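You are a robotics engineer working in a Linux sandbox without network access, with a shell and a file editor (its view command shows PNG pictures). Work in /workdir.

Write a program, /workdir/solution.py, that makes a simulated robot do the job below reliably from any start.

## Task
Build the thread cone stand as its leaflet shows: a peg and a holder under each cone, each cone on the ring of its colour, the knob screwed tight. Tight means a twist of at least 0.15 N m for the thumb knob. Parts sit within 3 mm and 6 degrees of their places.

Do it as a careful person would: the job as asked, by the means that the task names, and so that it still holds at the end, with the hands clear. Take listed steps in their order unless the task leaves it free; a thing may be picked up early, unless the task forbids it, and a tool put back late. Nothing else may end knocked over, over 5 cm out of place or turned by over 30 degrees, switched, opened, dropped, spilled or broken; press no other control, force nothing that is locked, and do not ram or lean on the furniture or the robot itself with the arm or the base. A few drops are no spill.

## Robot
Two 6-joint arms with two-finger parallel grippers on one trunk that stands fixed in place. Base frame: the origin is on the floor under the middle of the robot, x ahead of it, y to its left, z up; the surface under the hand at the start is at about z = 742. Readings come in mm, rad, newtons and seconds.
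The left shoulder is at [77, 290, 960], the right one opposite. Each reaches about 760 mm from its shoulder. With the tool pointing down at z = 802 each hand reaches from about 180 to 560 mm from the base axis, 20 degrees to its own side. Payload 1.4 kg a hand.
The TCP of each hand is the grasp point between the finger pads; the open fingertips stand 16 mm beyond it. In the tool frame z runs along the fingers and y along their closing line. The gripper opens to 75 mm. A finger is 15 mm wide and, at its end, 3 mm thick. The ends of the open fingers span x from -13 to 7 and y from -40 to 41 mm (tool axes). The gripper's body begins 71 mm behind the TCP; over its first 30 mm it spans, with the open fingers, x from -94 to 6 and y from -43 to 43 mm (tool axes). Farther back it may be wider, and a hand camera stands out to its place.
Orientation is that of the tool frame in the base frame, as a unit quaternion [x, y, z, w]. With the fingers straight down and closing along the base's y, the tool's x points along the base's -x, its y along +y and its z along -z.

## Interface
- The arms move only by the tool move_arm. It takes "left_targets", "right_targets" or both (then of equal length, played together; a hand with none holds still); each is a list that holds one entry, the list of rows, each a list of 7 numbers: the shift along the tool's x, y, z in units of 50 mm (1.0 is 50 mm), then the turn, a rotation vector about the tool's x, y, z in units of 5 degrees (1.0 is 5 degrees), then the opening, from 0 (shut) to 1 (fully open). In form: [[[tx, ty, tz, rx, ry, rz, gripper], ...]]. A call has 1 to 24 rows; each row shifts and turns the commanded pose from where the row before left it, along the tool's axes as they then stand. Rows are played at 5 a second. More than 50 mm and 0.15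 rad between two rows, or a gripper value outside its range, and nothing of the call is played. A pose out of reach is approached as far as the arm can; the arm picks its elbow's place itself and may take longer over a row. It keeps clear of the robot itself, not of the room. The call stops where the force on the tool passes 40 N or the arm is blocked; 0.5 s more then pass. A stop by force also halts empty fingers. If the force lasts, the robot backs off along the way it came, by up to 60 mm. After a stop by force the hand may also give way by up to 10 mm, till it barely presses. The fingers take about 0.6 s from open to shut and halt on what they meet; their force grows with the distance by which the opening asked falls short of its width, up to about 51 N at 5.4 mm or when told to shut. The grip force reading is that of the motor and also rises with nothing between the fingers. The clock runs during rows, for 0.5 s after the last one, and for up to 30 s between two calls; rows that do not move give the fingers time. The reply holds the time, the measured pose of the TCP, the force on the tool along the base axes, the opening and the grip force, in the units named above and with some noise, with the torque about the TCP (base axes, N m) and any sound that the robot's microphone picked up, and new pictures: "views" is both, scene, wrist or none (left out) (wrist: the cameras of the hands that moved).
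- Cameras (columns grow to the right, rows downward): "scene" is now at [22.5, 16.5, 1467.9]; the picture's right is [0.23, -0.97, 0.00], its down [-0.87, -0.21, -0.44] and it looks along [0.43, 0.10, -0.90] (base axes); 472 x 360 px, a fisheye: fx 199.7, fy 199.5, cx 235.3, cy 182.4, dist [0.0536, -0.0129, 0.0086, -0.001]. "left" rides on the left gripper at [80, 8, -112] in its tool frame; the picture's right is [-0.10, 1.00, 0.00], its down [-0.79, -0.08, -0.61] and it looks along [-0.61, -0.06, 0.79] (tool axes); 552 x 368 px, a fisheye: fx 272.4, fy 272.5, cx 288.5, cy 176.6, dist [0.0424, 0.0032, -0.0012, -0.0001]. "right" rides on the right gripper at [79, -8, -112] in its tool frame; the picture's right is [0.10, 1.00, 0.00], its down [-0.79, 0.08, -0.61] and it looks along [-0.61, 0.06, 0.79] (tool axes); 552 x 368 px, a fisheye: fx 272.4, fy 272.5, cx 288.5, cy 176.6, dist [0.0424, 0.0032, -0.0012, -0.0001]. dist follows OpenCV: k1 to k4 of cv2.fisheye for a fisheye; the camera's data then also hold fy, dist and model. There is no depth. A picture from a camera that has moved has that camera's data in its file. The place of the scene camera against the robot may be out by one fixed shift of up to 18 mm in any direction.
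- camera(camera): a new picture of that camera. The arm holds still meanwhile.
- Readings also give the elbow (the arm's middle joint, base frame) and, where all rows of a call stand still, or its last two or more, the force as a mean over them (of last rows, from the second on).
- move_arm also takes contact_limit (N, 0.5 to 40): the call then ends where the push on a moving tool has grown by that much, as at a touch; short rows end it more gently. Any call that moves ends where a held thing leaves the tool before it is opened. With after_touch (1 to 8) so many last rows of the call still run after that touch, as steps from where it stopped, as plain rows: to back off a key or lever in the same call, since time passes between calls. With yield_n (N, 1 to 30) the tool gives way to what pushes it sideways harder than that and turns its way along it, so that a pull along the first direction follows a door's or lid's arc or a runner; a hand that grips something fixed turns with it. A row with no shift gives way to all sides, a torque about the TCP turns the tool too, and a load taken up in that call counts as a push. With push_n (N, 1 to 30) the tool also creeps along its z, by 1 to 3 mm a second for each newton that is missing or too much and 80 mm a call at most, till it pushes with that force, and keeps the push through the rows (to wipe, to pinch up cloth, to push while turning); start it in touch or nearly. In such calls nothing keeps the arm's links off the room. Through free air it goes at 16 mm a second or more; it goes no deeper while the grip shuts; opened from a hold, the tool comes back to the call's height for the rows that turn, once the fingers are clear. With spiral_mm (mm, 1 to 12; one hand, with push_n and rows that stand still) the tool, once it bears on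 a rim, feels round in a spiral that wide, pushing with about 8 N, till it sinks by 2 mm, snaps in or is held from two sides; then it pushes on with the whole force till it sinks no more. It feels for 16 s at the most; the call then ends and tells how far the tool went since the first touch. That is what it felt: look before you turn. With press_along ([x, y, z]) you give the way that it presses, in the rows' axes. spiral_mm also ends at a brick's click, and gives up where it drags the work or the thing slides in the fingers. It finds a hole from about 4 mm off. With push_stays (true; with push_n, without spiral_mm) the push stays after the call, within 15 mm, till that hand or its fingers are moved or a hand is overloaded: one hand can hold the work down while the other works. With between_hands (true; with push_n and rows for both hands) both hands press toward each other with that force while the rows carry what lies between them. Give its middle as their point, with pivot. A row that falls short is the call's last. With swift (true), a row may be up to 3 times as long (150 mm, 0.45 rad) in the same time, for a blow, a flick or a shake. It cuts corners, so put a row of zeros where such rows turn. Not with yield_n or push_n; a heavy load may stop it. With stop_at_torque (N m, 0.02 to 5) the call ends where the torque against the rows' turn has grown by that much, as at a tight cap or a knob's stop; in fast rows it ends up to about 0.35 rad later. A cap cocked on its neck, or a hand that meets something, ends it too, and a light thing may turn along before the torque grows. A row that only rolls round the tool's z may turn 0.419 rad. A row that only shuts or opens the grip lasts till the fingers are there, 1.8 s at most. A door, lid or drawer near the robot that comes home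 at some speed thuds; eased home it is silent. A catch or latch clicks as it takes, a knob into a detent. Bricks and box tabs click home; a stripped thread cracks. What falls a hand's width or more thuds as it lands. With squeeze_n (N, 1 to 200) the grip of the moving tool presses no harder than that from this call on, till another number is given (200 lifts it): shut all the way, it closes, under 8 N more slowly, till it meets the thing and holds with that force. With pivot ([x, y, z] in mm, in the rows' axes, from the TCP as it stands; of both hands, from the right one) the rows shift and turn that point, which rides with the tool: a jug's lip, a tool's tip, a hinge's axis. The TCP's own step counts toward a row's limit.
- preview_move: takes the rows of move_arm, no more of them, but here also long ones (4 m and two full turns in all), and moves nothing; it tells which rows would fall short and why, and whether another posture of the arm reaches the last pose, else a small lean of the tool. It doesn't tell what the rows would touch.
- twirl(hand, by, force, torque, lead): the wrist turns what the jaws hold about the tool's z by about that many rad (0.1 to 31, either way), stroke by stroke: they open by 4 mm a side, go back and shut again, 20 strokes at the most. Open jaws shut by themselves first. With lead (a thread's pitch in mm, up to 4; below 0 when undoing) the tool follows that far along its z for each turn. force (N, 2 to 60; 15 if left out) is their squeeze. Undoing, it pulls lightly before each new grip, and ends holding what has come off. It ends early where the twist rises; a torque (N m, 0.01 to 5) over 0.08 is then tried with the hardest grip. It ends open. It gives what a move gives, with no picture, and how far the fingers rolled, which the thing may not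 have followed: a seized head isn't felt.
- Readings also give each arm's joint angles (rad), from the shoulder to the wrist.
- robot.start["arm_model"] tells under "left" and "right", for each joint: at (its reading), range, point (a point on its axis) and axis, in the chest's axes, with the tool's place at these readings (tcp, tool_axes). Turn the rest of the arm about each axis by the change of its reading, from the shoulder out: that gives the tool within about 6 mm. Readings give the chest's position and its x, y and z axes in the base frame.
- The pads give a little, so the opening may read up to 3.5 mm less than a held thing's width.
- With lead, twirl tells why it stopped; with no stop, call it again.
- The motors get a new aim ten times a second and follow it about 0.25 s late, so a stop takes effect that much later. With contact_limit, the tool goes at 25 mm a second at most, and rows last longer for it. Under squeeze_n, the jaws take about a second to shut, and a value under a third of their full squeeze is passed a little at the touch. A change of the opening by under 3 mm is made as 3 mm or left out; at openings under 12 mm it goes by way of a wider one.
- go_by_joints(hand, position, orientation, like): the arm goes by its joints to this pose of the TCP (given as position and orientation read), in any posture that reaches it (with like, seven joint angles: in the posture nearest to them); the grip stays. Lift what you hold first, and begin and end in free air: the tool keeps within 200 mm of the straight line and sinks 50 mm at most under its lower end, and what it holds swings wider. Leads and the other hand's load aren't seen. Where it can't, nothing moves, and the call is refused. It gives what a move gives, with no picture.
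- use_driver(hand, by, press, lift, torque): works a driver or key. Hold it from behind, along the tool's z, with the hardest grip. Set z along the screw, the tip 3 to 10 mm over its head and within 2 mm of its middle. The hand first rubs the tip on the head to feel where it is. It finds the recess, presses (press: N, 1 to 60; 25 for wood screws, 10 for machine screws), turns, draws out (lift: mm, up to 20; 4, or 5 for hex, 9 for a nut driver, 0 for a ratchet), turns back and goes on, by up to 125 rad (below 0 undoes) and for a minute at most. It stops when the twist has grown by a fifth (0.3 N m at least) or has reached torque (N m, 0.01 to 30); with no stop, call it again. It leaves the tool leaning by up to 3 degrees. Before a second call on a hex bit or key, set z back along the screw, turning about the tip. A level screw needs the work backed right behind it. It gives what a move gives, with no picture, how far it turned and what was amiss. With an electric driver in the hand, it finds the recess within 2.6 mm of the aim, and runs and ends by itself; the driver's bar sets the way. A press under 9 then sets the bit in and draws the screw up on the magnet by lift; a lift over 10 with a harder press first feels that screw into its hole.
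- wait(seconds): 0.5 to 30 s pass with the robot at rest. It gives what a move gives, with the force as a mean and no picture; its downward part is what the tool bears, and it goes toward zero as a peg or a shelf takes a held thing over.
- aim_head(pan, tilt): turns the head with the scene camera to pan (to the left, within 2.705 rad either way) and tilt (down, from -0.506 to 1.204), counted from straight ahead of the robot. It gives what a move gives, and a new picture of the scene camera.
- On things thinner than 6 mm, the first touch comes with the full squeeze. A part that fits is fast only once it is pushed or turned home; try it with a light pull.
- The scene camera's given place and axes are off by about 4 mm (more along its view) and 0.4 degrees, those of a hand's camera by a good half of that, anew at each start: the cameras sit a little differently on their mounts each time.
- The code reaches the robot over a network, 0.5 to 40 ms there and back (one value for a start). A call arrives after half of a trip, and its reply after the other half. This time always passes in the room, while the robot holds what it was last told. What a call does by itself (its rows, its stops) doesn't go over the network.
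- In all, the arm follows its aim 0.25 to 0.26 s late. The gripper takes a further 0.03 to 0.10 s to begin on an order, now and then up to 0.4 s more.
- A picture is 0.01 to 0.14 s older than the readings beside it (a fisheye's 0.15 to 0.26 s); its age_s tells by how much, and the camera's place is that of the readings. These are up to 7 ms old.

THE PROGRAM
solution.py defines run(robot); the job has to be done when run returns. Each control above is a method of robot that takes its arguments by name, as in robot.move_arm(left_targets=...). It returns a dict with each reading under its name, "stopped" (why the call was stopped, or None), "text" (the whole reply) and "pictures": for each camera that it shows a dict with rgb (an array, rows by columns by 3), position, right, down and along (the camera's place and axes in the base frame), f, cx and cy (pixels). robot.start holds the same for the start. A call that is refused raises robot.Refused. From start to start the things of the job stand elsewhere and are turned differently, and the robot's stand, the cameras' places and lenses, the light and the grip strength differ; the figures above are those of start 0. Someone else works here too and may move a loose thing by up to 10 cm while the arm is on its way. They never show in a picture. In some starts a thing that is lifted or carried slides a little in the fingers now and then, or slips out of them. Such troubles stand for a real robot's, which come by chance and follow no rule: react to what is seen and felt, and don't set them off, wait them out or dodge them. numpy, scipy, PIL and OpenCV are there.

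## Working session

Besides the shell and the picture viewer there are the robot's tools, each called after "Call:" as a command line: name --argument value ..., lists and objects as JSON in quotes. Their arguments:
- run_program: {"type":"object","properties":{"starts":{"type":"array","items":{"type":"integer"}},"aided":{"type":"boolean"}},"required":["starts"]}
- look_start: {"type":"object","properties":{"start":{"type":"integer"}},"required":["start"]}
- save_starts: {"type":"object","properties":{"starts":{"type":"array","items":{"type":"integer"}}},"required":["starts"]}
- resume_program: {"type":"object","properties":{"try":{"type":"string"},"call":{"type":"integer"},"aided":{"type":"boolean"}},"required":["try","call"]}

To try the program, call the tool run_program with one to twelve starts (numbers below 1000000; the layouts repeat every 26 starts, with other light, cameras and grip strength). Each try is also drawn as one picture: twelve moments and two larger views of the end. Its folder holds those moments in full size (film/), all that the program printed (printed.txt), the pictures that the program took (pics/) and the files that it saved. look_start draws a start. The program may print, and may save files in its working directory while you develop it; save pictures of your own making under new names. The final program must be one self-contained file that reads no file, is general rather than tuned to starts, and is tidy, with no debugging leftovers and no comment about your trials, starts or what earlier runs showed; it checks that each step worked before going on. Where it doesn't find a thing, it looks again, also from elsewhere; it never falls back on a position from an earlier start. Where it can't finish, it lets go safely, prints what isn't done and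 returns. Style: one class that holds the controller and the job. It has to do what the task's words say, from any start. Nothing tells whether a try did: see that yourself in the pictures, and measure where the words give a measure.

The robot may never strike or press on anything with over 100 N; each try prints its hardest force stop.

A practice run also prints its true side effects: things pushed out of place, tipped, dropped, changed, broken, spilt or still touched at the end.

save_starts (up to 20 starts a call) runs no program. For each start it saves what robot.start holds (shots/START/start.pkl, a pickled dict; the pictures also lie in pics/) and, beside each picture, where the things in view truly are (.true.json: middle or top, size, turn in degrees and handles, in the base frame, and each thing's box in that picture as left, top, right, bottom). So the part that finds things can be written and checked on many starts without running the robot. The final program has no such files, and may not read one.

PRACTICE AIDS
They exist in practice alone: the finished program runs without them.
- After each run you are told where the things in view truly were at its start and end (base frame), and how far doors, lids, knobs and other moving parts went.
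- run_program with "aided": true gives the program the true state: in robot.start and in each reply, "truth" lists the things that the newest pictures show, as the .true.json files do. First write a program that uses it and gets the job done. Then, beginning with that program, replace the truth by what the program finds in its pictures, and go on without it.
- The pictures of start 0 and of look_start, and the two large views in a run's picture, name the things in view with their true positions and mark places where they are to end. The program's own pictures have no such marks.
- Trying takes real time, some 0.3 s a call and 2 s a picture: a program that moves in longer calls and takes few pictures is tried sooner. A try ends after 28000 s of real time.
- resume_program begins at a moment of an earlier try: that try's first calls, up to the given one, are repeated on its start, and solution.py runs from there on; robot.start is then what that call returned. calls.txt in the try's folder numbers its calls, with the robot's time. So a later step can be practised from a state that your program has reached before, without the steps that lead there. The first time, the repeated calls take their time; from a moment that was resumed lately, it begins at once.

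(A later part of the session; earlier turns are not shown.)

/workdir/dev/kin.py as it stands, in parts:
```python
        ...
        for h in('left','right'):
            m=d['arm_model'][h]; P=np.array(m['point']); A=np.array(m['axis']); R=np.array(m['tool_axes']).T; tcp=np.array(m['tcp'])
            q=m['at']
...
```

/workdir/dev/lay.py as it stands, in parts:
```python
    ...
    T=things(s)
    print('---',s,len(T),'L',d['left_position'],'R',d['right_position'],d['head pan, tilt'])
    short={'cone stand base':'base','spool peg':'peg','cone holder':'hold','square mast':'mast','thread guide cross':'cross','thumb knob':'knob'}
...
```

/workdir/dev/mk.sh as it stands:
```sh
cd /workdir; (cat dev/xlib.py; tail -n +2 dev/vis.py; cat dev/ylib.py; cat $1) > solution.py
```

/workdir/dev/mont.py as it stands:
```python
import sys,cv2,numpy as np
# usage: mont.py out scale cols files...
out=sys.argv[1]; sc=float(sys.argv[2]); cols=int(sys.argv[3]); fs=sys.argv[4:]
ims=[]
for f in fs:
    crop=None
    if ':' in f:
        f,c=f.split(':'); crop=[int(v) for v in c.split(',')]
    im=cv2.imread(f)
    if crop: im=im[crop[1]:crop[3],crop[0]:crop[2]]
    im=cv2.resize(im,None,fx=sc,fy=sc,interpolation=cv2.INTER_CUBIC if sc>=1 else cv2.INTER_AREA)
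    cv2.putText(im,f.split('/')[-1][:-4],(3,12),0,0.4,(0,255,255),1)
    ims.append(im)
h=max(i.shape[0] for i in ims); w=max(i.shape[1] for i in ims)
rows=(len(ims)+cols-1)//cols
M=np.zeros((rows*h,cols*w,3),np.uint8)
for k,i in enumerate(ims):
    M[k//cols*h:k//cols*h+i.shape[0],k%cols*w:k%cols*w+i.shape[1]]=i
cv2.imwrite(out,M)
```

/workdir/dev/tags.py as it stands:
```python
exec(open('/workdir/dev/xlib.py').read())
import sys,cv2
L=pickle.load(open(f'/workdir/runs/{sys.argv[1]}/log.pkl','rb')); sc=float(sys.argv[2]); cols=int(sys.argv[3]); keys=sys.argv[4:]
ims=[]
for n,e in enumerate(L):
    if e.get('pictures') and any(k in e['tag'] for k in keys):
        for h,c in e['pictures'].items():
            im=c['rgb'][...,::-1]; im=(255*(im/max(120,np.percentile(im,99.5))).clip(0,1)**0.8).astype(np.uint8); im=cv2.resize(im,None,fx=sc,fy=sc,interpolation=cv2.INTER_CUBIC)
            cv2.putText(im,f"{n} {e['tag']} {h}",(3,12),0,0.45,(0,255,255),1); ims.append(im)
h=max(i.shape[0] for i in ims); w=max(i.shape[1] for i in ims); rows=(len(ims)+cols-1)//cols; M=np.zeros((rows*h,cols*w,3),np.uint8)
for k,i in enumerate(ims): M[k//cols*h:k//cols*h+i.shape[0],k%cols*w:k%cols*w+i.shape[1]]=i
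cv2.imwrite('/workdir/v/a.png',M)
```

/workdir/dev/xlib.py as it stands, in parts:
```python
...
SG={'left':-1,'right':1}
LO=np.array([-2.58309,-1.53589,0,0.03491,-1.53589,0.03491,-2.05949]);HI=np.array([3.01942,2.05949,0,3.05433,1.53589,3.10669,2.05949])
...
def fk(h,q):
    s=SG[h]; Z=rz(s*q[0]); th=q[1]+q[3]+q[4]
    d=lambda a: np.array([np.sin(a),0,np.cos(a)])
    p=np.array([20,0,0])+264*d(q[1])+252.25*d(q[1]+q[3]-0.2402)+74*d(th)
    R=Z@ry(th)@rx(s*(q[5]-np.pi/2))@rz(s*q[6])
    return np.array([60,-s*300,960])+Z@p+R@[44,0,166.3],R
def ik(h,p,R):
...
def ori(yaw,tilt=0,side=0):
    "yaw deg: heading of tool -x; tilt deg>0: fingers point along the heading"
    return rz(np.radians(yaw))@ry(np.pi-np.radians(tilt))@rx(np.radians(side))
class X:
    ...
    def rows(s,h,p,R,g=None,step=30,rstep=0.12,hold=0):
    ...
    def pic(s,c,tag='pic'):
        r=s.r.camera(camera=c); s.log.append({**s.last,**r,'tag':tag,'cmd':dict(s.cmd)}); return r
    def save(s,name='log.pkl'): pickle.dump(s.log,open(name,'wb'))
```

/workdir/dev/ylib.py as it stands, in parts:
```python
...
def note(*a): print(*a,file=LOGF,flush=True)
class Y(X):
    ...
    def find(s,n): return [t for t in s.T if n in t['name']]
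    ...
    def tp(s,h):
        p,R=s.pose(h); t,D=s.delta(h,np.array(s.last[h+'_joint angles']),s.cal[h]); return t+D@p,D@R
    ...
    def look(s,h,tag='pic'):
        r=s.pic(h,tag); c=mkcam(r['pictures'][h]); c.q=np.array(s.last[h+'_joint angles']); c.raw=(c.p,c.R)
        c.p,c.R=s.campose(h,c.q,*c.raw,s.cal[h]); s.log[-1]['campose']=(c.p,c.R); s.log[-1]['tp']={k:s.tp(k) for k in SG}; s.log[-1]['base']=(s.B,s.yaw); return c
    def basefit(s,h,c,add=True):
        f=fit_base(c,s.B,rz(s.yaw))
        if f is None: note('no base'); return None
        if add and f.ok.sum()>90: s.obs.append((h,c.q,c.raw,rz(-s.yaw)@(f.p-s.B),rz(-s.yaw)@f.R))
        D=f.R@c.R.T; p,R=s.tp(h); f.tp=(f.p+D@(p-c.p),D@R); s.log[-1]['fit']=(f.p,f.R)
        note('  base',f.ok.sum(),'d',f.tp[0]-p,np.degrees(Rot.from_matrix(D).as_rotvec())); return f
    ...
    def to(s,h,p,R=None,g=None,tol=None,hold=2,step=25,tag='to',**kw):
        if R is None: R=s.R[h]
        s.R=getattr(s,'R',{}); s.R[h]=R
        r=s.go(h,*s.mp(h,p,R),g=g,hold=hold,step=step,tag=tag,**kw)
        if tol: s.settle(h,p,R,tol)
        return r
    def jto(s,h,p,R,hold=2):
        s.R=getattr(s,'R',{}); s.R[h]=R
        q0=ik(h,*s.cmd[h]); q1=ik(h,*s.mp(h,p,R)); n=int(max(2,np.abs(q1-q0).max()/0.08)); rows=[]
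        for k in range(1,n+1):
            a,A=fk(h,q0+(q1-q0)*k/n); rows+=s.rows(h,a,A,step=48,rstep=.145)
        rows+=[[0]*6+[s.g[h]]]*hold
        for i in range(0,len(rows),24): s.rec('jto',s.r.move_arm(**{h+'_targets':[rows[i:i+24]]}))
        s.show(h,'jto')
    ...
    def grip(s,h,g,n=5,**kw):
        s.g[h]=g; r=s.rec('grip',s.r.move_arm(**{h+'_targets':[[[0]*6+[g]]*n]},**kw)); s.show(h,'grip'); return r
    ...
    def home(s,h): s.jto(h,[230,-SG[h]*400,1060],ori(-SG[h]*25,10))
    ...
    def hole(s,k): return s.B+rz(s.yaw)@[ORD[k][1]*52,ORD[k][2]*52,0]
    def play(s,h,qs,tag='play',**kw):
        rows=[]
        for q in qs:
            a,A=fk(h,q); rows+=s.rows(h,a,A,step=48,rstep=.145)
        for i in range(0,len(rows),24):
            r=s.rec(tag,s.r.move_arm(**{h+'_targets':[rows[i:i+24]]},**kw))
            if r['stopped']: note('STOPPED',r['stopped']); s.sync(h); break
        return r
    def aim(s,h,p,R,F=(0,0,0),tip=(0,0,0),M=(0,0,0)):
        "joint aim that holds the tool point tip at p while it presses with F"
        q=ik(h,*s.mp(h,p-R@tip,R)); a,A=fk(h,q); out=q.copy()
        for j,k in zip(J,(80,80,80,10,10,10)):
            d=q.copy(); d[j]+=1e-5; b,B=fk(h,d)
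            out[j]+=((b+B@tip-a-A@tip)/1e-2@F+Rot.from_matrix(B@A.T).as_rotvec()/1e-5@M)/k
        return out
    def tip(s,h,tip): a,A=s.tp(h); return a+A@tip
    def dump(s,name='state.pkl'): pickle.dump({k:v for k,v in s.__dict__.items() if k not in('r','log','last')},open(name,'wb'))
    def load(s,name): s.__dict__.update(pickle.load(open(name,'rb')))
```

```bash
cd /workdir; sed -n 12,24p runs/012_start11/calls.txt; cat >> dev/ylib.py <<'E'
    def resume(s,run,call):
        L=pickle.load(open(f'/workdir/runs/{run}/log.pkl','rb')); s.log=L[:call+1]; s.cmd=dict(L[call]['cmd']); s.R={h:s.cmd[h][1] for h in SG}
        s.g={h:(0. if s.last[h+'_grip_force']>8 else min(1.,s.last[h+'_finger_gap']/75)) for h in SG}
        s.T=L[0]['truth']; b=s.find('cone stand base')[0]
        s.cal,s.B,s.yaw=pickle.load(open('/workdir/runs/007_start11/cal.pkl','rb'))
E
cat > dev/x10.py <<'E'
def run(robot):
    x=Y(robot)
    try:
        x.resume('012_start11',18); h='left'; tip=np.array([-0.13,-0.44,71.54]); H=x.hole(2)-[.64,-.73,.3]; R=ori(-45,0); Z=np.array([0,0,1.])
        G=x.tip(h,tip); note(G-H)
        for N in (4,6,8,10,12,14,17,20,24,28):
            G[2]=x.tip(h,tip)[2]
            x.play(h,[x.aim(h,G,R,-Z*N,tip)]*3); note(N,x.tip(h,tip)-H,np.degrees(Rot.from_matrix(x.tp(h)[1]@R.T).as_rotvec()),x.last[h+'_ft_force'],x.last[h+'_torque'])
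        x.basefit(h,x.look(h))
        G=x.tip(h,tip); x.play(h,[x.aim(h,G,R,-Z*N,tip) for N in (14,7,0,0)]); note(x.tip(h,tip)-H)
        x.basefit(h,x.look(h))
        x.grip(h,0.4);  note(x.tip(h,tip)-H); x.look(h); x.to(h,x.tp(h)[0]+[0,0,50],R); x.look(h); x.pic('scene')
    finally:
        x.save()
E
sh dev/mk.sh dev/x10.py
```

```text
12 20.6 s move_arm
13 22.8 s move_arm
14 23.9 s move_arm
15 23.9 s camera
16 26.2 s move_arm
17 27.7 s move_arm
18 29.9 s move_arm
19 29.9 s camera
20 31.3 s move_arm
21 33.4 s move_arm
22 35.0 s move_arm
23 37.1 s move_arm
24 38.5 s move_arm
```

Call:
resume_program --try "012_start11" --call 18 --aided true

```text
start 11: the program ran to its end; ended at 46 s after 18 calls; force stops 0; side effects: none; picture: runs/013_start11/film.png
truly, at the start (base frame, mm): cone stand base middle [361.0, 4.0, 753.0], turned -100.0 degrees; spool peg middle [479.0, 349.0, 793.0], turned -93.0 degrees; cone holder middle [199.0, -25.0, 754.0], turned -135.0 degrees; red thread cone middle [414.0, -310.0, 797.0], turned -95.0 degrees; spool peg middle [477.0, 299.0, 793.0], turned -93.0 degrees; cone holder middle [378.0, 456.0, 754.0], turned 133.0 degrees; yellow thread cone middle [419.0, -182.0, 797.0], turned -81.0 degrees; spool peg middle [475.0, 249.0, 793.0], turned -93.0 degrees; cone holder middle [508.0, -90.0, 754.0], turned -33.0 degrees; green thread cone middle [326.0, -207.0, 797.0], turned -96.0 degrees; spool peg middle [473.0, 199.0, 793.0], turned -93.0 degrees; cone holder middle [253.0, 391.0, 754.0], turned -140.0 degrees; blue thread cone middle [516.0, -307.0, 797.0], turned -15.0 degrees; square mast middle [470.0, 149.0, 852.0], turned -93.0 degrees; thread guide cross middle [205.0, -199.0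, 749.0], turned -7.0 degrees; thumb knob middle [388.0, 278.0, 749.0], turned 45.0 degrees
truly, at the end (base frame, mm): cone stand base middle [361.0, 4.0, 753.0], turned -100.0 degrees; spool peg middle [317.0, 66.0, 800.0], turned -139.0 degrees; cone holder middle [199.0, -25.0, 754.0], turned -135.0 degrees; red thread cone middle [414.0, -310.0, 797.0], turned -95.0 degrees; spool peg middle [477.0, 299.0, 793.0], turned -93.0 degrees; yellow thread cone middle [419.0, -182.0, 797.0], turned -81.0 degrees; spool peg middle [475.0, 249.0, 793.0], turned -93.0 degrees; cone holder middle [508.0, -90.0, 754.0], turned -33.0 degrees; green thread cone middle [326.0, -207.0, 797.0], turned -96.0 degrees; spool peg middle [473.0, 199.0, 793.0], turned -93.0 degrees; blue thread cone middle [516.0, -307.0, 797.0], turned -15.0 degrees; square mast middle [470.0, 149.0, 852.0], turned -93.0 degrees; thread guide cross middle [205.0, -199.0, 749.0], turned -7.0 degrees; thumb knob middle [388.0, 278.0, 749.0], turned 45.0 degrees; peg holder middle [475.0, 246.0, 753.0], turned -93.0 degrees; cone stand leaflet middle [708.0, -5.0, 872.0], turned -91.0 degrees
```

```bash
cd /workdir; cat runs/013_start11/notes.txt | cut -c1-220
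```

```text
[-1.98 -0.26 -4.27]
4 [-2.35 -0.51 -4.27] [-0.16  0.26 -0.05] [2.9, -0.6, 5.0] [0.01, 0.04, -0.06]
6 [-2.29 -0.39 -4.78] [ 0.01  0.06 -0.1 ] [0.9, -1.2, 5.3] [-0.05, -0.02, 0.0]
8 [-2.11  0.01 -5.87] [ 0.01  0.06 -0.05] [0.8, 0.3, 7.4] [-0.02, -0.01, -0.01]
10 [-2.03  0.14 -8.07] [-0.14 -0.    0.05] [-0.7, -0.5, 9.4] [0.0, 0.04, -0.01]
12 [ -1.83   0.32 -11.47] [0.01 0.06 0.05] [1.7, -0.8, 9.5] [0.06, 0.03, 0.03]
14 [ -2.3   -0.09 -12.07] [ 0.16  0.12 -0.05] [0.4, 0.4, 12.2] [0.09, 0.08, 0.0]
17 [ -2.23  -0.18 -12.57] [ 0.01  0.06 -0.05] [2.8, -2.6, 16.7] [0.21, 0.16, -0.01]
20 [ -2.34  -0.26 -13.27] [ 0.01  0.06 -0.05] [1.1, -0.3, 18.9] [0.26, 0.17, -0.01]
24 [ -2.29  -0.24 -14.17] [0.11 0.02 0.05] [0.9, -1.2, 22.7] [0.23, 0.22, 0.03]
28 [ -3.04   0.39 -15.96] [0.2  0.23 0.16] [-0.2, -1.0, 26.0] [0.2, 0.17, -0.02]
  base 132 d [ 2.34 -0.76  3.58] [-0.33 -0.39  0.21]
[ -1.07  -0.48 -13.08]
  base 132 d [ 1.31 -0.16  0.19] [-0.13 -0.1   0.15]
grip left t 44.6 n 33 true [315.25  66.33 821.52] F [0.8, 0.3, 0.0] T [0.02, 0.02, -0.01] gap 29.6 0.0 None
[ -2.68   1.05 -15.86]
to left t 46.2 n 35 true [315.13  67.05 869.01] F [-0.3, 0.1, -0.5] T [-0.03, -0.01, 0.01] gap 29.6 0.1 None
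```

```bash
cd /workdir; ls runs/013_start11/film runs/013_start11/pics; python -c "
import cv2
print(cv2.imread('runs/013_start11/film.png').shape)"; grep -h "peg middle" runs/00[78]*/printed.txt | head -3; tail -30 runs/008_start11/notes.txt | cut -c1-250
```

```text
runs/013_start11/film:
00_0s.png
01_7s.png
02_12s.png
03_12s.png
04_19s.png
05_24s.png
06_30s.png
07_36s.png
08_41s.png
09_41s.png
10_46s.png
11_46s.png

runs/013_start11/pics:
037_left.json
037_left.png
039_left.json
039_left.png
041_left.json
041_left.png
043_left.json
043_left.png
044_scene.json
044_scene.png
(1000, 1280, 3)
jto right t 2.5 n 2 true [ 231.7 -400.4 1059.3] F [0.4, 1.0, 0.2] T [-0.01, -0.03, -0.06] gap 75.1 0.0 None
jto left t 6.1 n 3 true [329.6  60.  902.5] F [0.6, 1.3, 0.4] T [0.0, 0.01, -0.04] gap 75.1 0.0 None
jto left t 71.9 n 47 true [315.    5.1 826.7] F [-1.6, 1.1, 0.2] T [-0.01, 0.04, -0.03] gap 0.0 41.6 None
to left t 73.2 n 48 true [316.2   3.1 798. ] F [0.8, -0.5, 1.1] T [0.01, 0.03, 0.02] gap 0.0 41.3 None
to left t 88.2 n 59 true [316.1   5.  833.3] F [-0.3, -0.9, -1.2] T [0.02, -0.06, -0.03] gap 0.0 41.3 None
jto left t 92.8 n 60 true [314.6   4.7 823.2] F [1.1, -0.8, -0.2] T [0.01, 0.03, -0.02] gap 0.0 41.2 None
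to left t 94.1 n 61 true [315.7   2.4 797.1] F [0.7, -0.2, 0.5] T [-0.01, 0.01, 0.01] gap 0.0 41.4 None
to left t 109.0 n 72 true [315.6   4.5 831.8] F [0.8, 0.6, -0.6] T [0.03, -0.04, -0.02] gap 0.0 41.7 None
```

View /workdir/runs/013_start11/film.png

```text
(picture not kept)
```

```bash
cd /workdir; cat > dev/t.py <<'E'
exec(open('/workdir/dev/xlib.py').read())
L=pickle.load(open('/workdir/runs/010_start11/log.pkl','rb'))
for n,e in enumerate(L):
    t=[l for l in e['text'].split('\n') if not l.startswith(('left_','right_','chest','head','clock','left j','right j'))]
    if t and e['tag'].find(' ')<0 and n>0: print(n,e['tag'],e['right_position'],e['right_joint angles'],t)
print(L[0]['text'][:3000])
print(L[0]['arm_model'])
E
python dev/t.py | cut -c1-700 | head -60
```

```text
42 grip [229.1, -396.3, 1061.3] [-0.534, -0.227, 0.0, 1.681, 1.517, 1.531, -0.079] ['stops so far: 2, the hardest at 45 N']
44 to [229.1, -396.3, 1061.3] [-0.534, -0.227, 0.0, 1.681, 1.517, 1.531, -0.079] ['stops so far: 2, the hardest at 45 N']
45 to [229.1, -396.3, 1061.3] [-0.534, -0.227, 0.0, 1.681, 1.517, 1.531, -0.079] ['stops so far: 2, the hardest at 45 N']
46 jto [229.1, -396.3, 1061.3] [-0.534, -0.227, 0.0, 1.681, 1.517, 1.531, -0.079] ['stops so far: 2, the hardest at 45 N']
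48 jto [229.1, -396.3, 1061.3] [-0.534, -0.227, 0.0, 1.681, 1.517, 1.531, -0.079] ['stops so far: 2, the hardest at 45 N']
50 jto [359.2, -95.7, 1055.5] [0.244, -0.295, 0.0, 2.265, 0.047, 0.627, -0.344] ['stops so far: 2, the hardest at 45 N']
51 jto [376.3, -44.5, 1045.4] [0.4, -0.155, 0.0, 2.22, -0.117, 0.764, -0.251] ['stops so far: 2, the hardest at 45 N']
53 jto [376.3, -44.5, 1045.4] [0.4, -0.155, 0.0, 2.22, -0.117, 0.764, -0.251] ['stops so far: 2, the hardest at 45 N']
55 jto [359.7, -91.5, 1058.1] [0.258, -0.29, 0.0, 2.257, 0.042, 0.635, -0.339] ['stops so far: 2, the hardest at 45 N']
56 jto [229.9, -394.6, 1061.2] [-0.524, -0.229, 0.0, 1.681, 1.517, 1.534, -0.072] ['stops so far: 2, the hardest at 45 N']
57 jto [229.9, -394.6, 1061.2] [-0.524, -0.229, 0.0, 1.681, 1.517, 1.534, -0.072] ['stops so far: 2, the hardest at 45 N']
58 to [229.9, -394.6, 1061.2] [-0.524, -0.229, 0.0, 1.681, 1.517, 1.534, -0.072] ['stops so far: 2, the hardest at 45 N']
59 to [229.9, -394.6, 1061.2] [-0.524, -0.229, 0.0, 1.681, 1.517, 1.534, -0.072] ['stops so far: 2, the hardest at 45 N']
60 grip [229.9, -394.6, 1061.2] [-0.524, -0.229, 0.0, 1.681, 1.517, 1.534, -0.072] ['stops so far: 2, the hardest at 45 N']
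61 to [229.9, -394.6, 1061.2] [-0.524, -0.229, 0.0, 1.681, 1.517, 1.534, -0.072] ['stops so far: 2, the hardest at 45 N']
62 jto [229.9, -394.6, 1061.2] [-0.524, -0.229, 0.0, 1.681, 1.517, 1.534, -0.072] ['stops so far: 2, the hardest at 45 N']
63 jto [230.0, -394.4, 1061.2] [-0.522, -0.229, 0.0, 1.681, 1.517, 1.534, -0.072] ['left hand out of reach, approached as far as the arm can: row 7 (row 7: joint 4 at its end (1 is at the shoulder); short by 12.0 mm and 0.017 rad)', 'stops so far: 2, the hardest at 45 N']
64 jto [390.5, -306.4, 957.5] [-0.024, 0.237, 0.0, 1.634, 1.107, 1.517, -0.173] ['stops so far: 2, the hardest at 45 N']
66 to [410.6, -306.8, 873.7] [-0.012, 0.525, 0.0, 1.585, 1.028, 1.543, -0.166] ['stops so far: 2, the hardest at 45 N']
68 to [413.5, -306.6, 829.2] [-0.012, 0.592, 0.0, 1.665, 0.876, 1.543, -0.164] ['stops so far: 2, the hardest at 45 N']
73 grip [413.3, -309.5, 825.2] [-0.014, 0.609, 0.0, 1.658, 0.876, 1.553, -0.162] ['stops so far: 2, the hardest at 45 N']
75 to [410.8, -307.7, 856.4] [-0.01, 0.557, 0.0, 1.609, 0.984, 1.55, -0.164] ['stops so far: 2, the hardest at 45 N']
76 jto [391.3, -306.5, 953.2] [-0.024, 0.246, 0.0, 1.639, 1.096, 1.513, -0.182] ['stops so far: 2, the hardest at 45 N']
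78 jto [348.1, -64.8, 1034.0] [0.524, -0.325, 0.0, 2.248, 0.147, 1.161, -0.169] ['stops so far: 2, the hardest at 45 N']
80 jto [348.3, -64.9, 1034.0] [0.524, -0.325, 0.0, 2.248, 0.147, 1.161, -0.169] ['stops so far: 2, the hardest at 45 N']
81 jto [347.8, -64.4, 1034.1] [0.527, -0.326, 0.0, 2.25, 0.145, 1.162, -0.173] ['stops so far: 2, the hardest at 45 N']
83 jto [351.4, -7.2, 1073.5] [0.845, 0.379, 0.0, 1.012, 1.335, 1.862, 0.618] ['stops so far: 2, the hardest at 45 N']
85 jto [351.4, -7.2, 1073.5] [0.845, 0.379, 0.0, 1.012, 1.335, 1.862, 0.618] ['stops so far: 2, the hardest at 45 N']
86 jto [352.4, -7.7, 1072.0] [0.841, 0.382, 0.0, 1.012, 1.335, 1.861, 0.62] ['stops so far: 2, the hardest at 45 N']
87 jto [389.1, -306.1, 955.3] [-0.021, 0.236, 0.0, 1.642, 1.103, 1.52, -0.175] ['stops so far: 2, the hardest at 45 N']
88 to [410.7, -307.2, 861.1] [-0.01, 0.545, 0.0, 1.607, 0.991, 1.546, -0.168] ['stops so far: 2, the hardest at 45 N']
89 to [412.1, -307.0, 826.2] [-0.01, 0.597, 0.0, 1.67, 0.871, 1.546, -0.169] ['stops so far: 2, the hardest at 45 N']
90 grip [410.9, -306.8, 825.5] [-0.01, 0.597, 0.0, 1.676, 0.869, 1.546, -0.168] ['stops so far: 2, the hardest at 45 N']
91 to [409.8, -307.2, 874.3] [-0.01, 0.527, 0.0, 1.58, 1.038, 1.546, -0.168] ['stops so far: 2, the hardest at 45 N']
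92 jto [390.4, -307.1, 956.5] [-0.024, 0.236, 0.0, 1.639, 1.101, 1.517, -0.178] ['stops so far: 2, the hardest at 45 N']
93 jto [180.2, -197.6, 910.4] [0.74, -0.424, 0.0, 2.416, 1.016, 1.438, -0.677] ['stops so far: 2, the hardest at 45 N']
95 to [186.5, -197.5, 876.5] [0.747, -0.314, 0.0, 2.491, 0.873, 1.471, -0.679] ["right hand out of reach, approached as far as the arm can: row 2 (row 2: the arm would meet the robot's body; short by 8.0 mm and 0.017 rad)", 'stops so far: 2, the hardest at 45 N']
97 to [186.1, -197.3, 876.5] [0.75, -0.314, 0.0, 2.491, 0.873, 1.471, -0.679] ["right hand out of reach, approached as far as the arm can: row 1 (row 1: the arm would meet the robot's body; short by 23.0 mm and 0.0 rad)", 'stops so far: 2, the hardest at 45 N']
105 grip [186.2, -197.4, 876.5] [0.75, -0.314, 0.0, 2.491, 0.873, 1.471, -0.679] ['stops so far: 2, the hardest at 45 N']
107 to [160.7, -306.8, 969.4] [-0.087, -0.66, 0.0, 2.285, 1.531, 1.3, -1.532] ['right hand out of reach, approached as far as the arm can: row 13 (row 13: joint 4 at its end (1 is at the shoulder); short by 10.0 mm and 0.017 rad)', 'stops so far: 2, the hardest at 45 N']
108 to [161.1, -307.0, 969.5] [-0.089, -0.658, 0.0, 2.283, 1.529, 1.3, -1.534] ['right hand out of reach, approached as far as the arm can: row 1 (row 1: joint 4 at its end (1 is at the shoulder); short by 12.0 mm and 0.017 rad)', 'stops so far: 2, the hardest at 45 N']
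109 to [161.5, -307.1, 969.4] [-0.093, -0.656, 0.0, 2.283, 1.529, 1.3, -1.538] ['right hand out of reach, approached as far as the arm can: row 1 (row 1: joint 4 at its end (1 is at the shoulder); short by 11.0 mm and 0.017 rad)', 'stops so far: 2, the hardest at 45 N']
110 jto [162.5, -307.4, 970.6] [-0.091, -0.658, 0.0, 2.279, 1.529, 1.3, -1.536] ['right hand out of reach, approached as far as the arm can: row 1 (row 1: joint 4 at its end (1 is at the shoulder); short by 19.0 mm and 0.035 rad)', 'stops so far: 2, the hardest at 45 N']
112 jto [363.1, -129.6, 1088.5] [0.215, -0.394, 0.0, 2.131, 0.321, 0.84, -0.274] ['stops so far: 2, the hardest at 45 N']
114 jto [363.1, -129.7, 1088.5] [0.215, -0.394, 0.0, 2.131, 0.321, 0.84, -0.274] ['stops so far: 2, the hardest at 45 N']
115 jto [363.1, -129.6, 1088.5] [0.215, -0.394, 0.0, 2.131, 0.321, 0.84, -0.274] ['stops so far: 2, the hardest at 45 N']
117 jto [364.4, -116.6, 1099.4] [0.541, 0.058, 0.0, 1.332, 1.206, 1.663, 0.365] ['stops so far: 2, the hardest at 45 N']
119 jto [364.4, -116.6, 1099.4] [0.541, 0.058, 0.0, 1.332, 1.206, 1.663, 0.365] ['stops so far: 2, the hardest at 45 N']
120 jto [364.4, -116.6, 1099.4] [0.541, 0.058, 0.0, 1.332, 1.206, 1.663, 0.365] ['stops so far: 2, the hardest at 45 N']
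121 jto [162.9, -308.0, 970.9] [-0.098, -0.658, 0.0, 2.278, 1.529, 1.3, -1.543] ['stops so far: 2, the hardest at 45 N']
122 to [185.4, -294.9, 857.8] [0.227, -0.48, 0.0, 2.667, 0.932, 1.463, -1.215] ['stops so far: 2, the hardest at 45 N']
123 to [184.7, -291.5, 819.8] [0.25, -0.37, 0.0, 2.78, 0.707, 1.463, -1.192] ['stops so far: 2, the hardest at 45 N']
124 grip [200.0, -291.5, 822.0] [0.255, -0.37, 0.0, 2.772, 0.66, 1.489, -1.203] ['stops so far: 2, the hardest at 45 N']
125 to [184.4, -297.8, 870.2] [0.225, -0.506, 0.0, 2.628, 1.0, 1.478, -1.222] ['stops so far: 2, the hardest at 45 N']
126 jto [161.8, -305.1, 969.3] [-0.077, -0.661, 0.0, 2.285, 1.525, 1.297, -1.524] ['stops so far: 2, the hardest at 45 N']
clock: 0.0
left_position: [295.5, 407.3, 983.5]
left_orientation: [-0.001, 1.0, 0.004, 0.0]
left_ft_force: [-0.3, -0.8, -1.0]
left_torque: [0.01, 0.01, -0.04]
```

```bash
cd /workdir; python dev/mont.py v/a.png 0.75 4 runs/004_start1/pics/0[0-5]*_{right,left}.png
```

```text
(no output)
```

View /workdir/v/a.png

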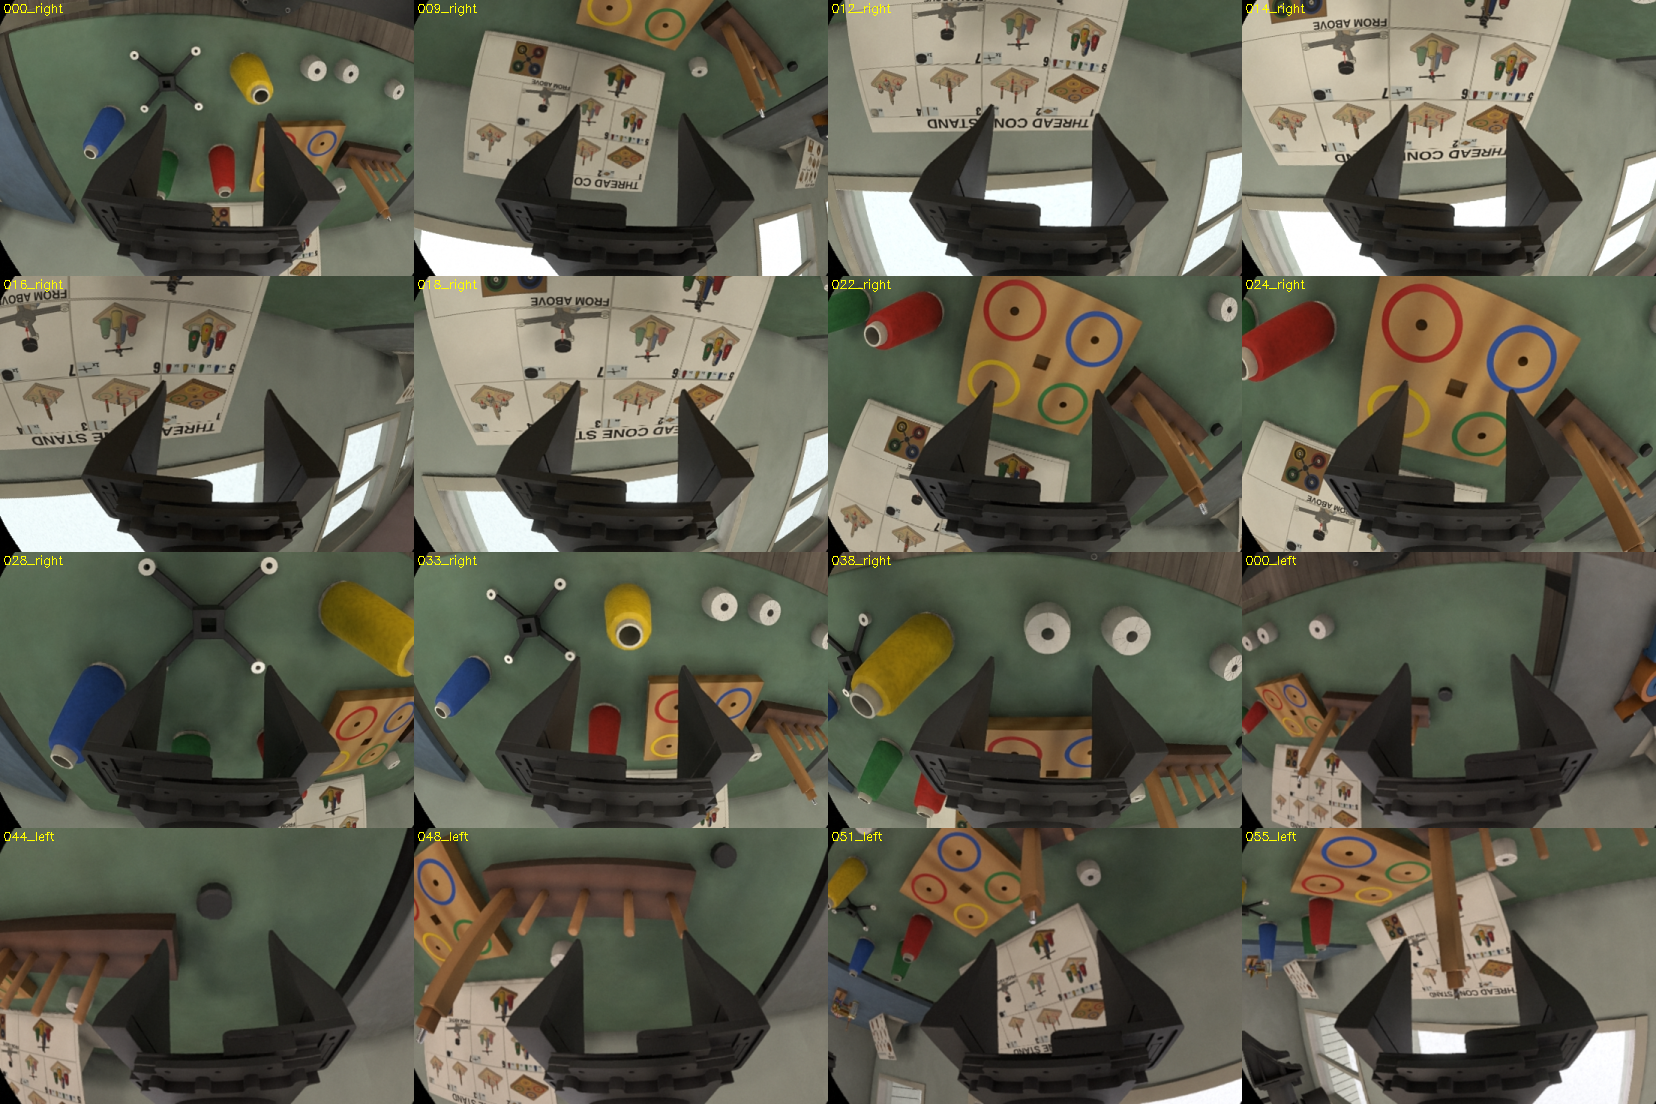

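```bash
cd /workdir; cat > dev/t.py <<'E'
exec(open('/workdir/dev/vis.py').read())
P='/workdir/runs/004_start1/pics/'
def crop(f,x0,y0,x1,y1,rot=False,H=520):
    im=cv2.imread(P+f+'.png')[y0:y1,x0:x1]
    if rot: im=im[::-1,::-1]
    im=(255*(im/np.percentile(im,99.5)).clip(0,1)**0.7).astype(np.uint8)
    s=H/im.shape[0]; return cv2.resize(im,(int(im.shape[1]*s),H),interpolation=cv2.INTER_CUBIC)
a=[crop('051_left',235,70,305,140),crop('055_left',250,160,320,240),crop('022_right',465,270,525,335),crop('048_left',0,210,60,290)]
b=[crop('028_right',170,0,380,175),crop('018_right',110,20,250,125,True),crop('016_right',110,0,340,130,True)]
a=np.hstack(a); b=np.hstack(b); W=max(a.shape[1],b.shape[1])
M=np.zeros((1040,W,3),np.uint8); M[:520,:a.shape[1]]=a; M[520:,:b.shape[1]]=b
cv2.imwrite('/workdir/v/a.png',M)
E
python dev/t.py
```

```text
(no output)
```

View /workdir/v/a.png

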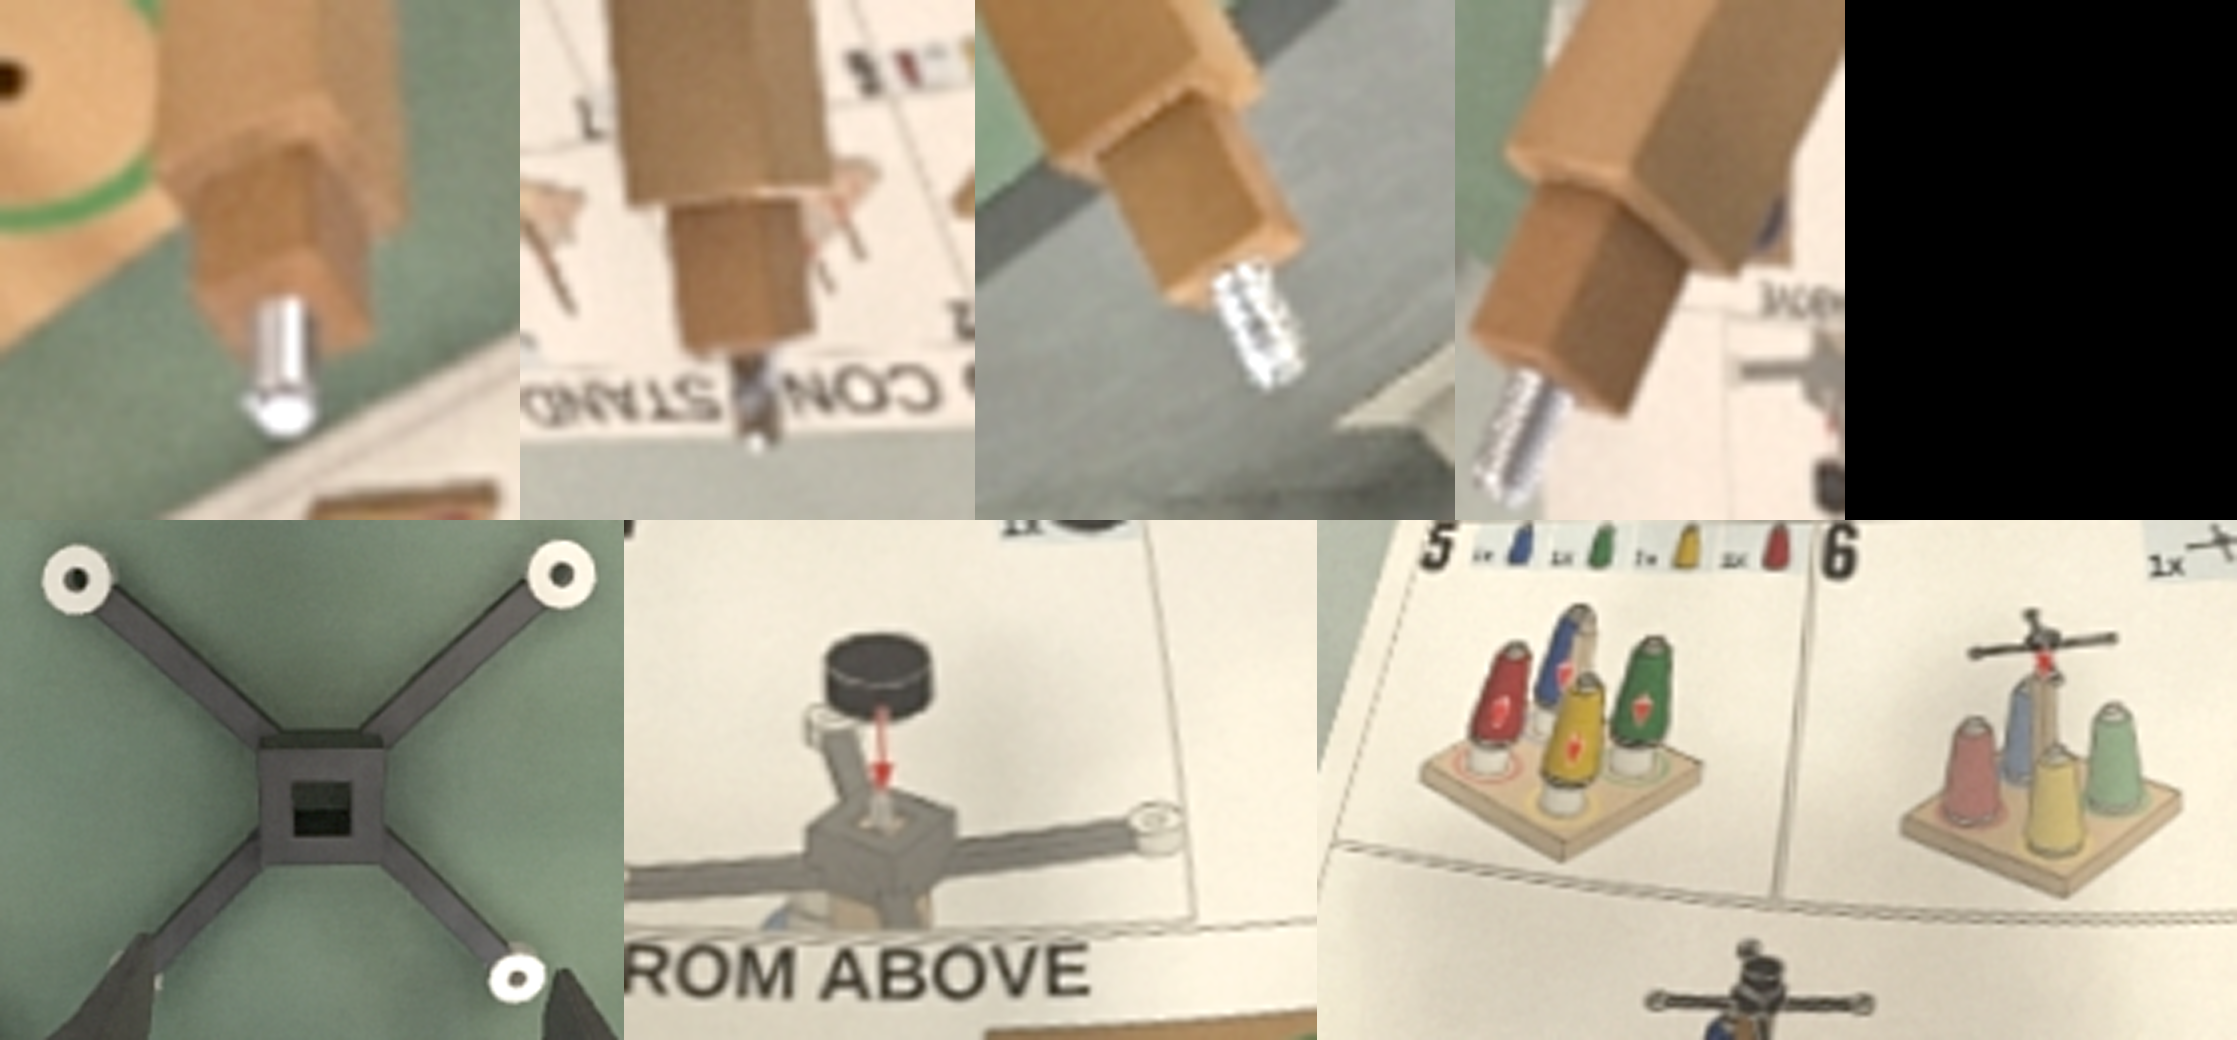

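```bash
cd /workdir; cat > dev/x11.py <<'E'
def run(robot):
    x=Y(robot); rng=np.random.default_rng(1); out=[]
    try:
        x.home('left'); h='right'
        q=np.array([-1.3,-0.3,0,1.7,1.3,1.57,0]); x.jto('left',*fk('left',q))
        x.jto(h,[400,-230,980],ori(10,15)); c0=x.cmd[h]; q0=ik(h,*c0)
        while len(out)<450:
            p=np.array([rng.uniform(90,330),rng.uniform(-520,160),rng.uniform(760,1120)]); R=ori(rng.uniform(-180,180),rng.uniform(-20,65))
            q1=ik(h,p,R)
            if q1 is None or min((q1-LO)[J].min(),(HI-q1)[J].min())<0.04 or q1[3]<0.5: continue
            x.cmd[h]=c0; rows=[]; qs=[q0+(q1-q0)*k/24 for k in range(1,25)]
            for q in qs: rows+=x.rows(h,*fk(h,q),step=400,rstep=3)
            out.append((qs,robot.preview_move(right_targets=[rows])['text']))
        x.cmd[h]=c0
        x.jto(h,*fk(h,np.array([-1.3,-0.3,0,1.7,1.3,1.57,0])))
        robot.aim_head(pan=0,tilt=1.0); x.pic('scene'); robot.aim_head(pan=0,tilt=1.2); x.pic('scene')
    finally:
        x.save(); pickle.dump(out,open('prev.pkl','wb'))
E
sh dev/mk.sh dev/x11.py
```

```text
(no output)
```

Call:
run_program --starts '[11]' --aided true

```text
start 11: the program ran to its end; ended at 30 s after 458 calls; force stops 0; side effects: none; picture: runs/014_start11/film.png
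truly, at the start (base frame, mm): cone stand base middle [361.0, 4.0, 753.0], turned -100.0 degrees; spool peg middle [479.0, 349.0, 793.0], turned -93.0 degrees; cone holder middle [199.0, -25.0, 754.0], turned -135.0 degrees; red thread cone middle [414.0, -310.0, 797.0], turned -95.0 degrees; spool peg middle [477.0, 299.0, 793.0], turned -93.0 degrees; cone holder middle [378.0, 456.0, 754.0], turned 133.0 degrees; yellow thread cone middle [419.0, -182.0, 797.0], turned -81.0 degrees; spool peg middle [475.0, 249.0, 793.0], turned -93.0 degrees; cone holder middle [508.0, -90.0, 754.0], turned -33.0 degrees; green thread cone middle [326.0, -207.0, 797.0], turned -96.0 degrees; spool peg middle [473.0, 199.0, 793.0], turned -93.0 degrees; cone holder middle [253.0, 391.0, 754.0], turned -140.0 degrees; blue thread cone middle [516.0, -307.0, 797.0], turned -15.0 degrees; square mast middle [470.0, 149.0, 852.0], turned -93.0 degrees; thread guide cross middle [205.0, -199.0, 749.0], turned -7.0 degrees; thumb knob middle [388.0, 278.0, 749.0], turned 45.0 degrees
truly, at the end (base frame, mm): cone stand base middle [361.0, 4.0, 753.0], turned -100.0 degrees; spool peg middle [479.0, 349.0, 793.0], turned -93.0 degrees; cone holder middle [199.0, -25.0, 754.0], turned -135.0 degrees; red thread cone middle [414.0, -310.0, 797.0], turned -95.0 degrees; spool peg middle [477.0, 299.0, 793.0], turned -93.0 degrees; cone holder middle [378.0, 456.0, 754.0], turned 133.0 degrees; yellow thread cone middle [419.0, -182.0, 797.0], turned -81.0 degrees; cone holder middle [508.0, -90.0, 754.0], turned -33.0 degrees; green thread cone middle [326.0, -207.0, 797.0], turned -96.0 degrees; spool peg middle [473.0, 199.0, 793.0], turned -93.0 degrees; cone holder middle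 [253.0, 391.0, 754.0], turned -140.0 degrees; blue thread cone middle [516.0, -307.0, 797.0], turned -15.0 degrees; square mast middle [470.0, 149.0, 852.0], turned -93.0 degrees; thread guide cross middle [205.0, -199.0, 749.0], turned -7.0 degrees; thumb knob middle [388.0, 278.0, 749.0], turned 45.0 degrees
```

```bash
cd /workdir; python - <<'E'
import pickle,collections,re
o=pickle.load(open('runs/014_start11/prev.pkl','rb'))
print(collections.Counter(re.sub(r'[\d\.]+','#',re.sub(r'row [\d, ]+','row',t)) for _,t in o))
print([t for _,t in o if 'body' in t][:3])
E
python dev/tags.py 014_start11 1.6 2 pic
```

```text
Counter({'every row is in reach': 339, "right hand would fall short: row(row: the arm would meet the robot's body; short by # mm and # rad; no clear posture reaches the last pose from here)": 82, "right hand would fall short: row(row: the arm would meet the robot's body; short by # mm and # rad; no clear posture reaches the last pose from here; it does with the tool turned by [-#, #, #] rad about the base axes)": 11, "right hand would fall short: row(row: the arm would meet the robot's body; short by # mm and # rad; no clear posture reaches the last pose from here; it does with the tool turned by [-#, #, -#] rad about the base axes)": 9, "right hand would fall short: row(row: the arm would meet the robot's body; short by # mm and # rad; no clear posture reaches the last pose from here; it does with the tool turned by [#, #, #] rad about the base axes)": 7, "right hand would fall short: row(row: the arm would meet the robot's body; short by # mm and # rad; no clear posture reaches the last pose from here; it does with the tool turned by [#, #, -#] rad about the base axes)": 2})
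["right hand would fall short: row 24 (row 24: the arm would meet the robot's body; short by 19.0 mm and 0.105 rad; no clear posture reaches the last pose from here; it does with the tool turned by [-0.122, 0.227, 0.017] rad about the base axes)", "right hand would fall short: row 22, 23, 24 (row 22: the arm would meet the robot's body; short by 13.0 mm and 0.122 rad; no clear posture reaches the last pose from here)", "right hand would fall short: row 22, 23, 24 (row 22: the arm would meet the robot's body; short by 12.0 mm and 0.035 rad; no clear posture reaches the last pose from here)"]
```

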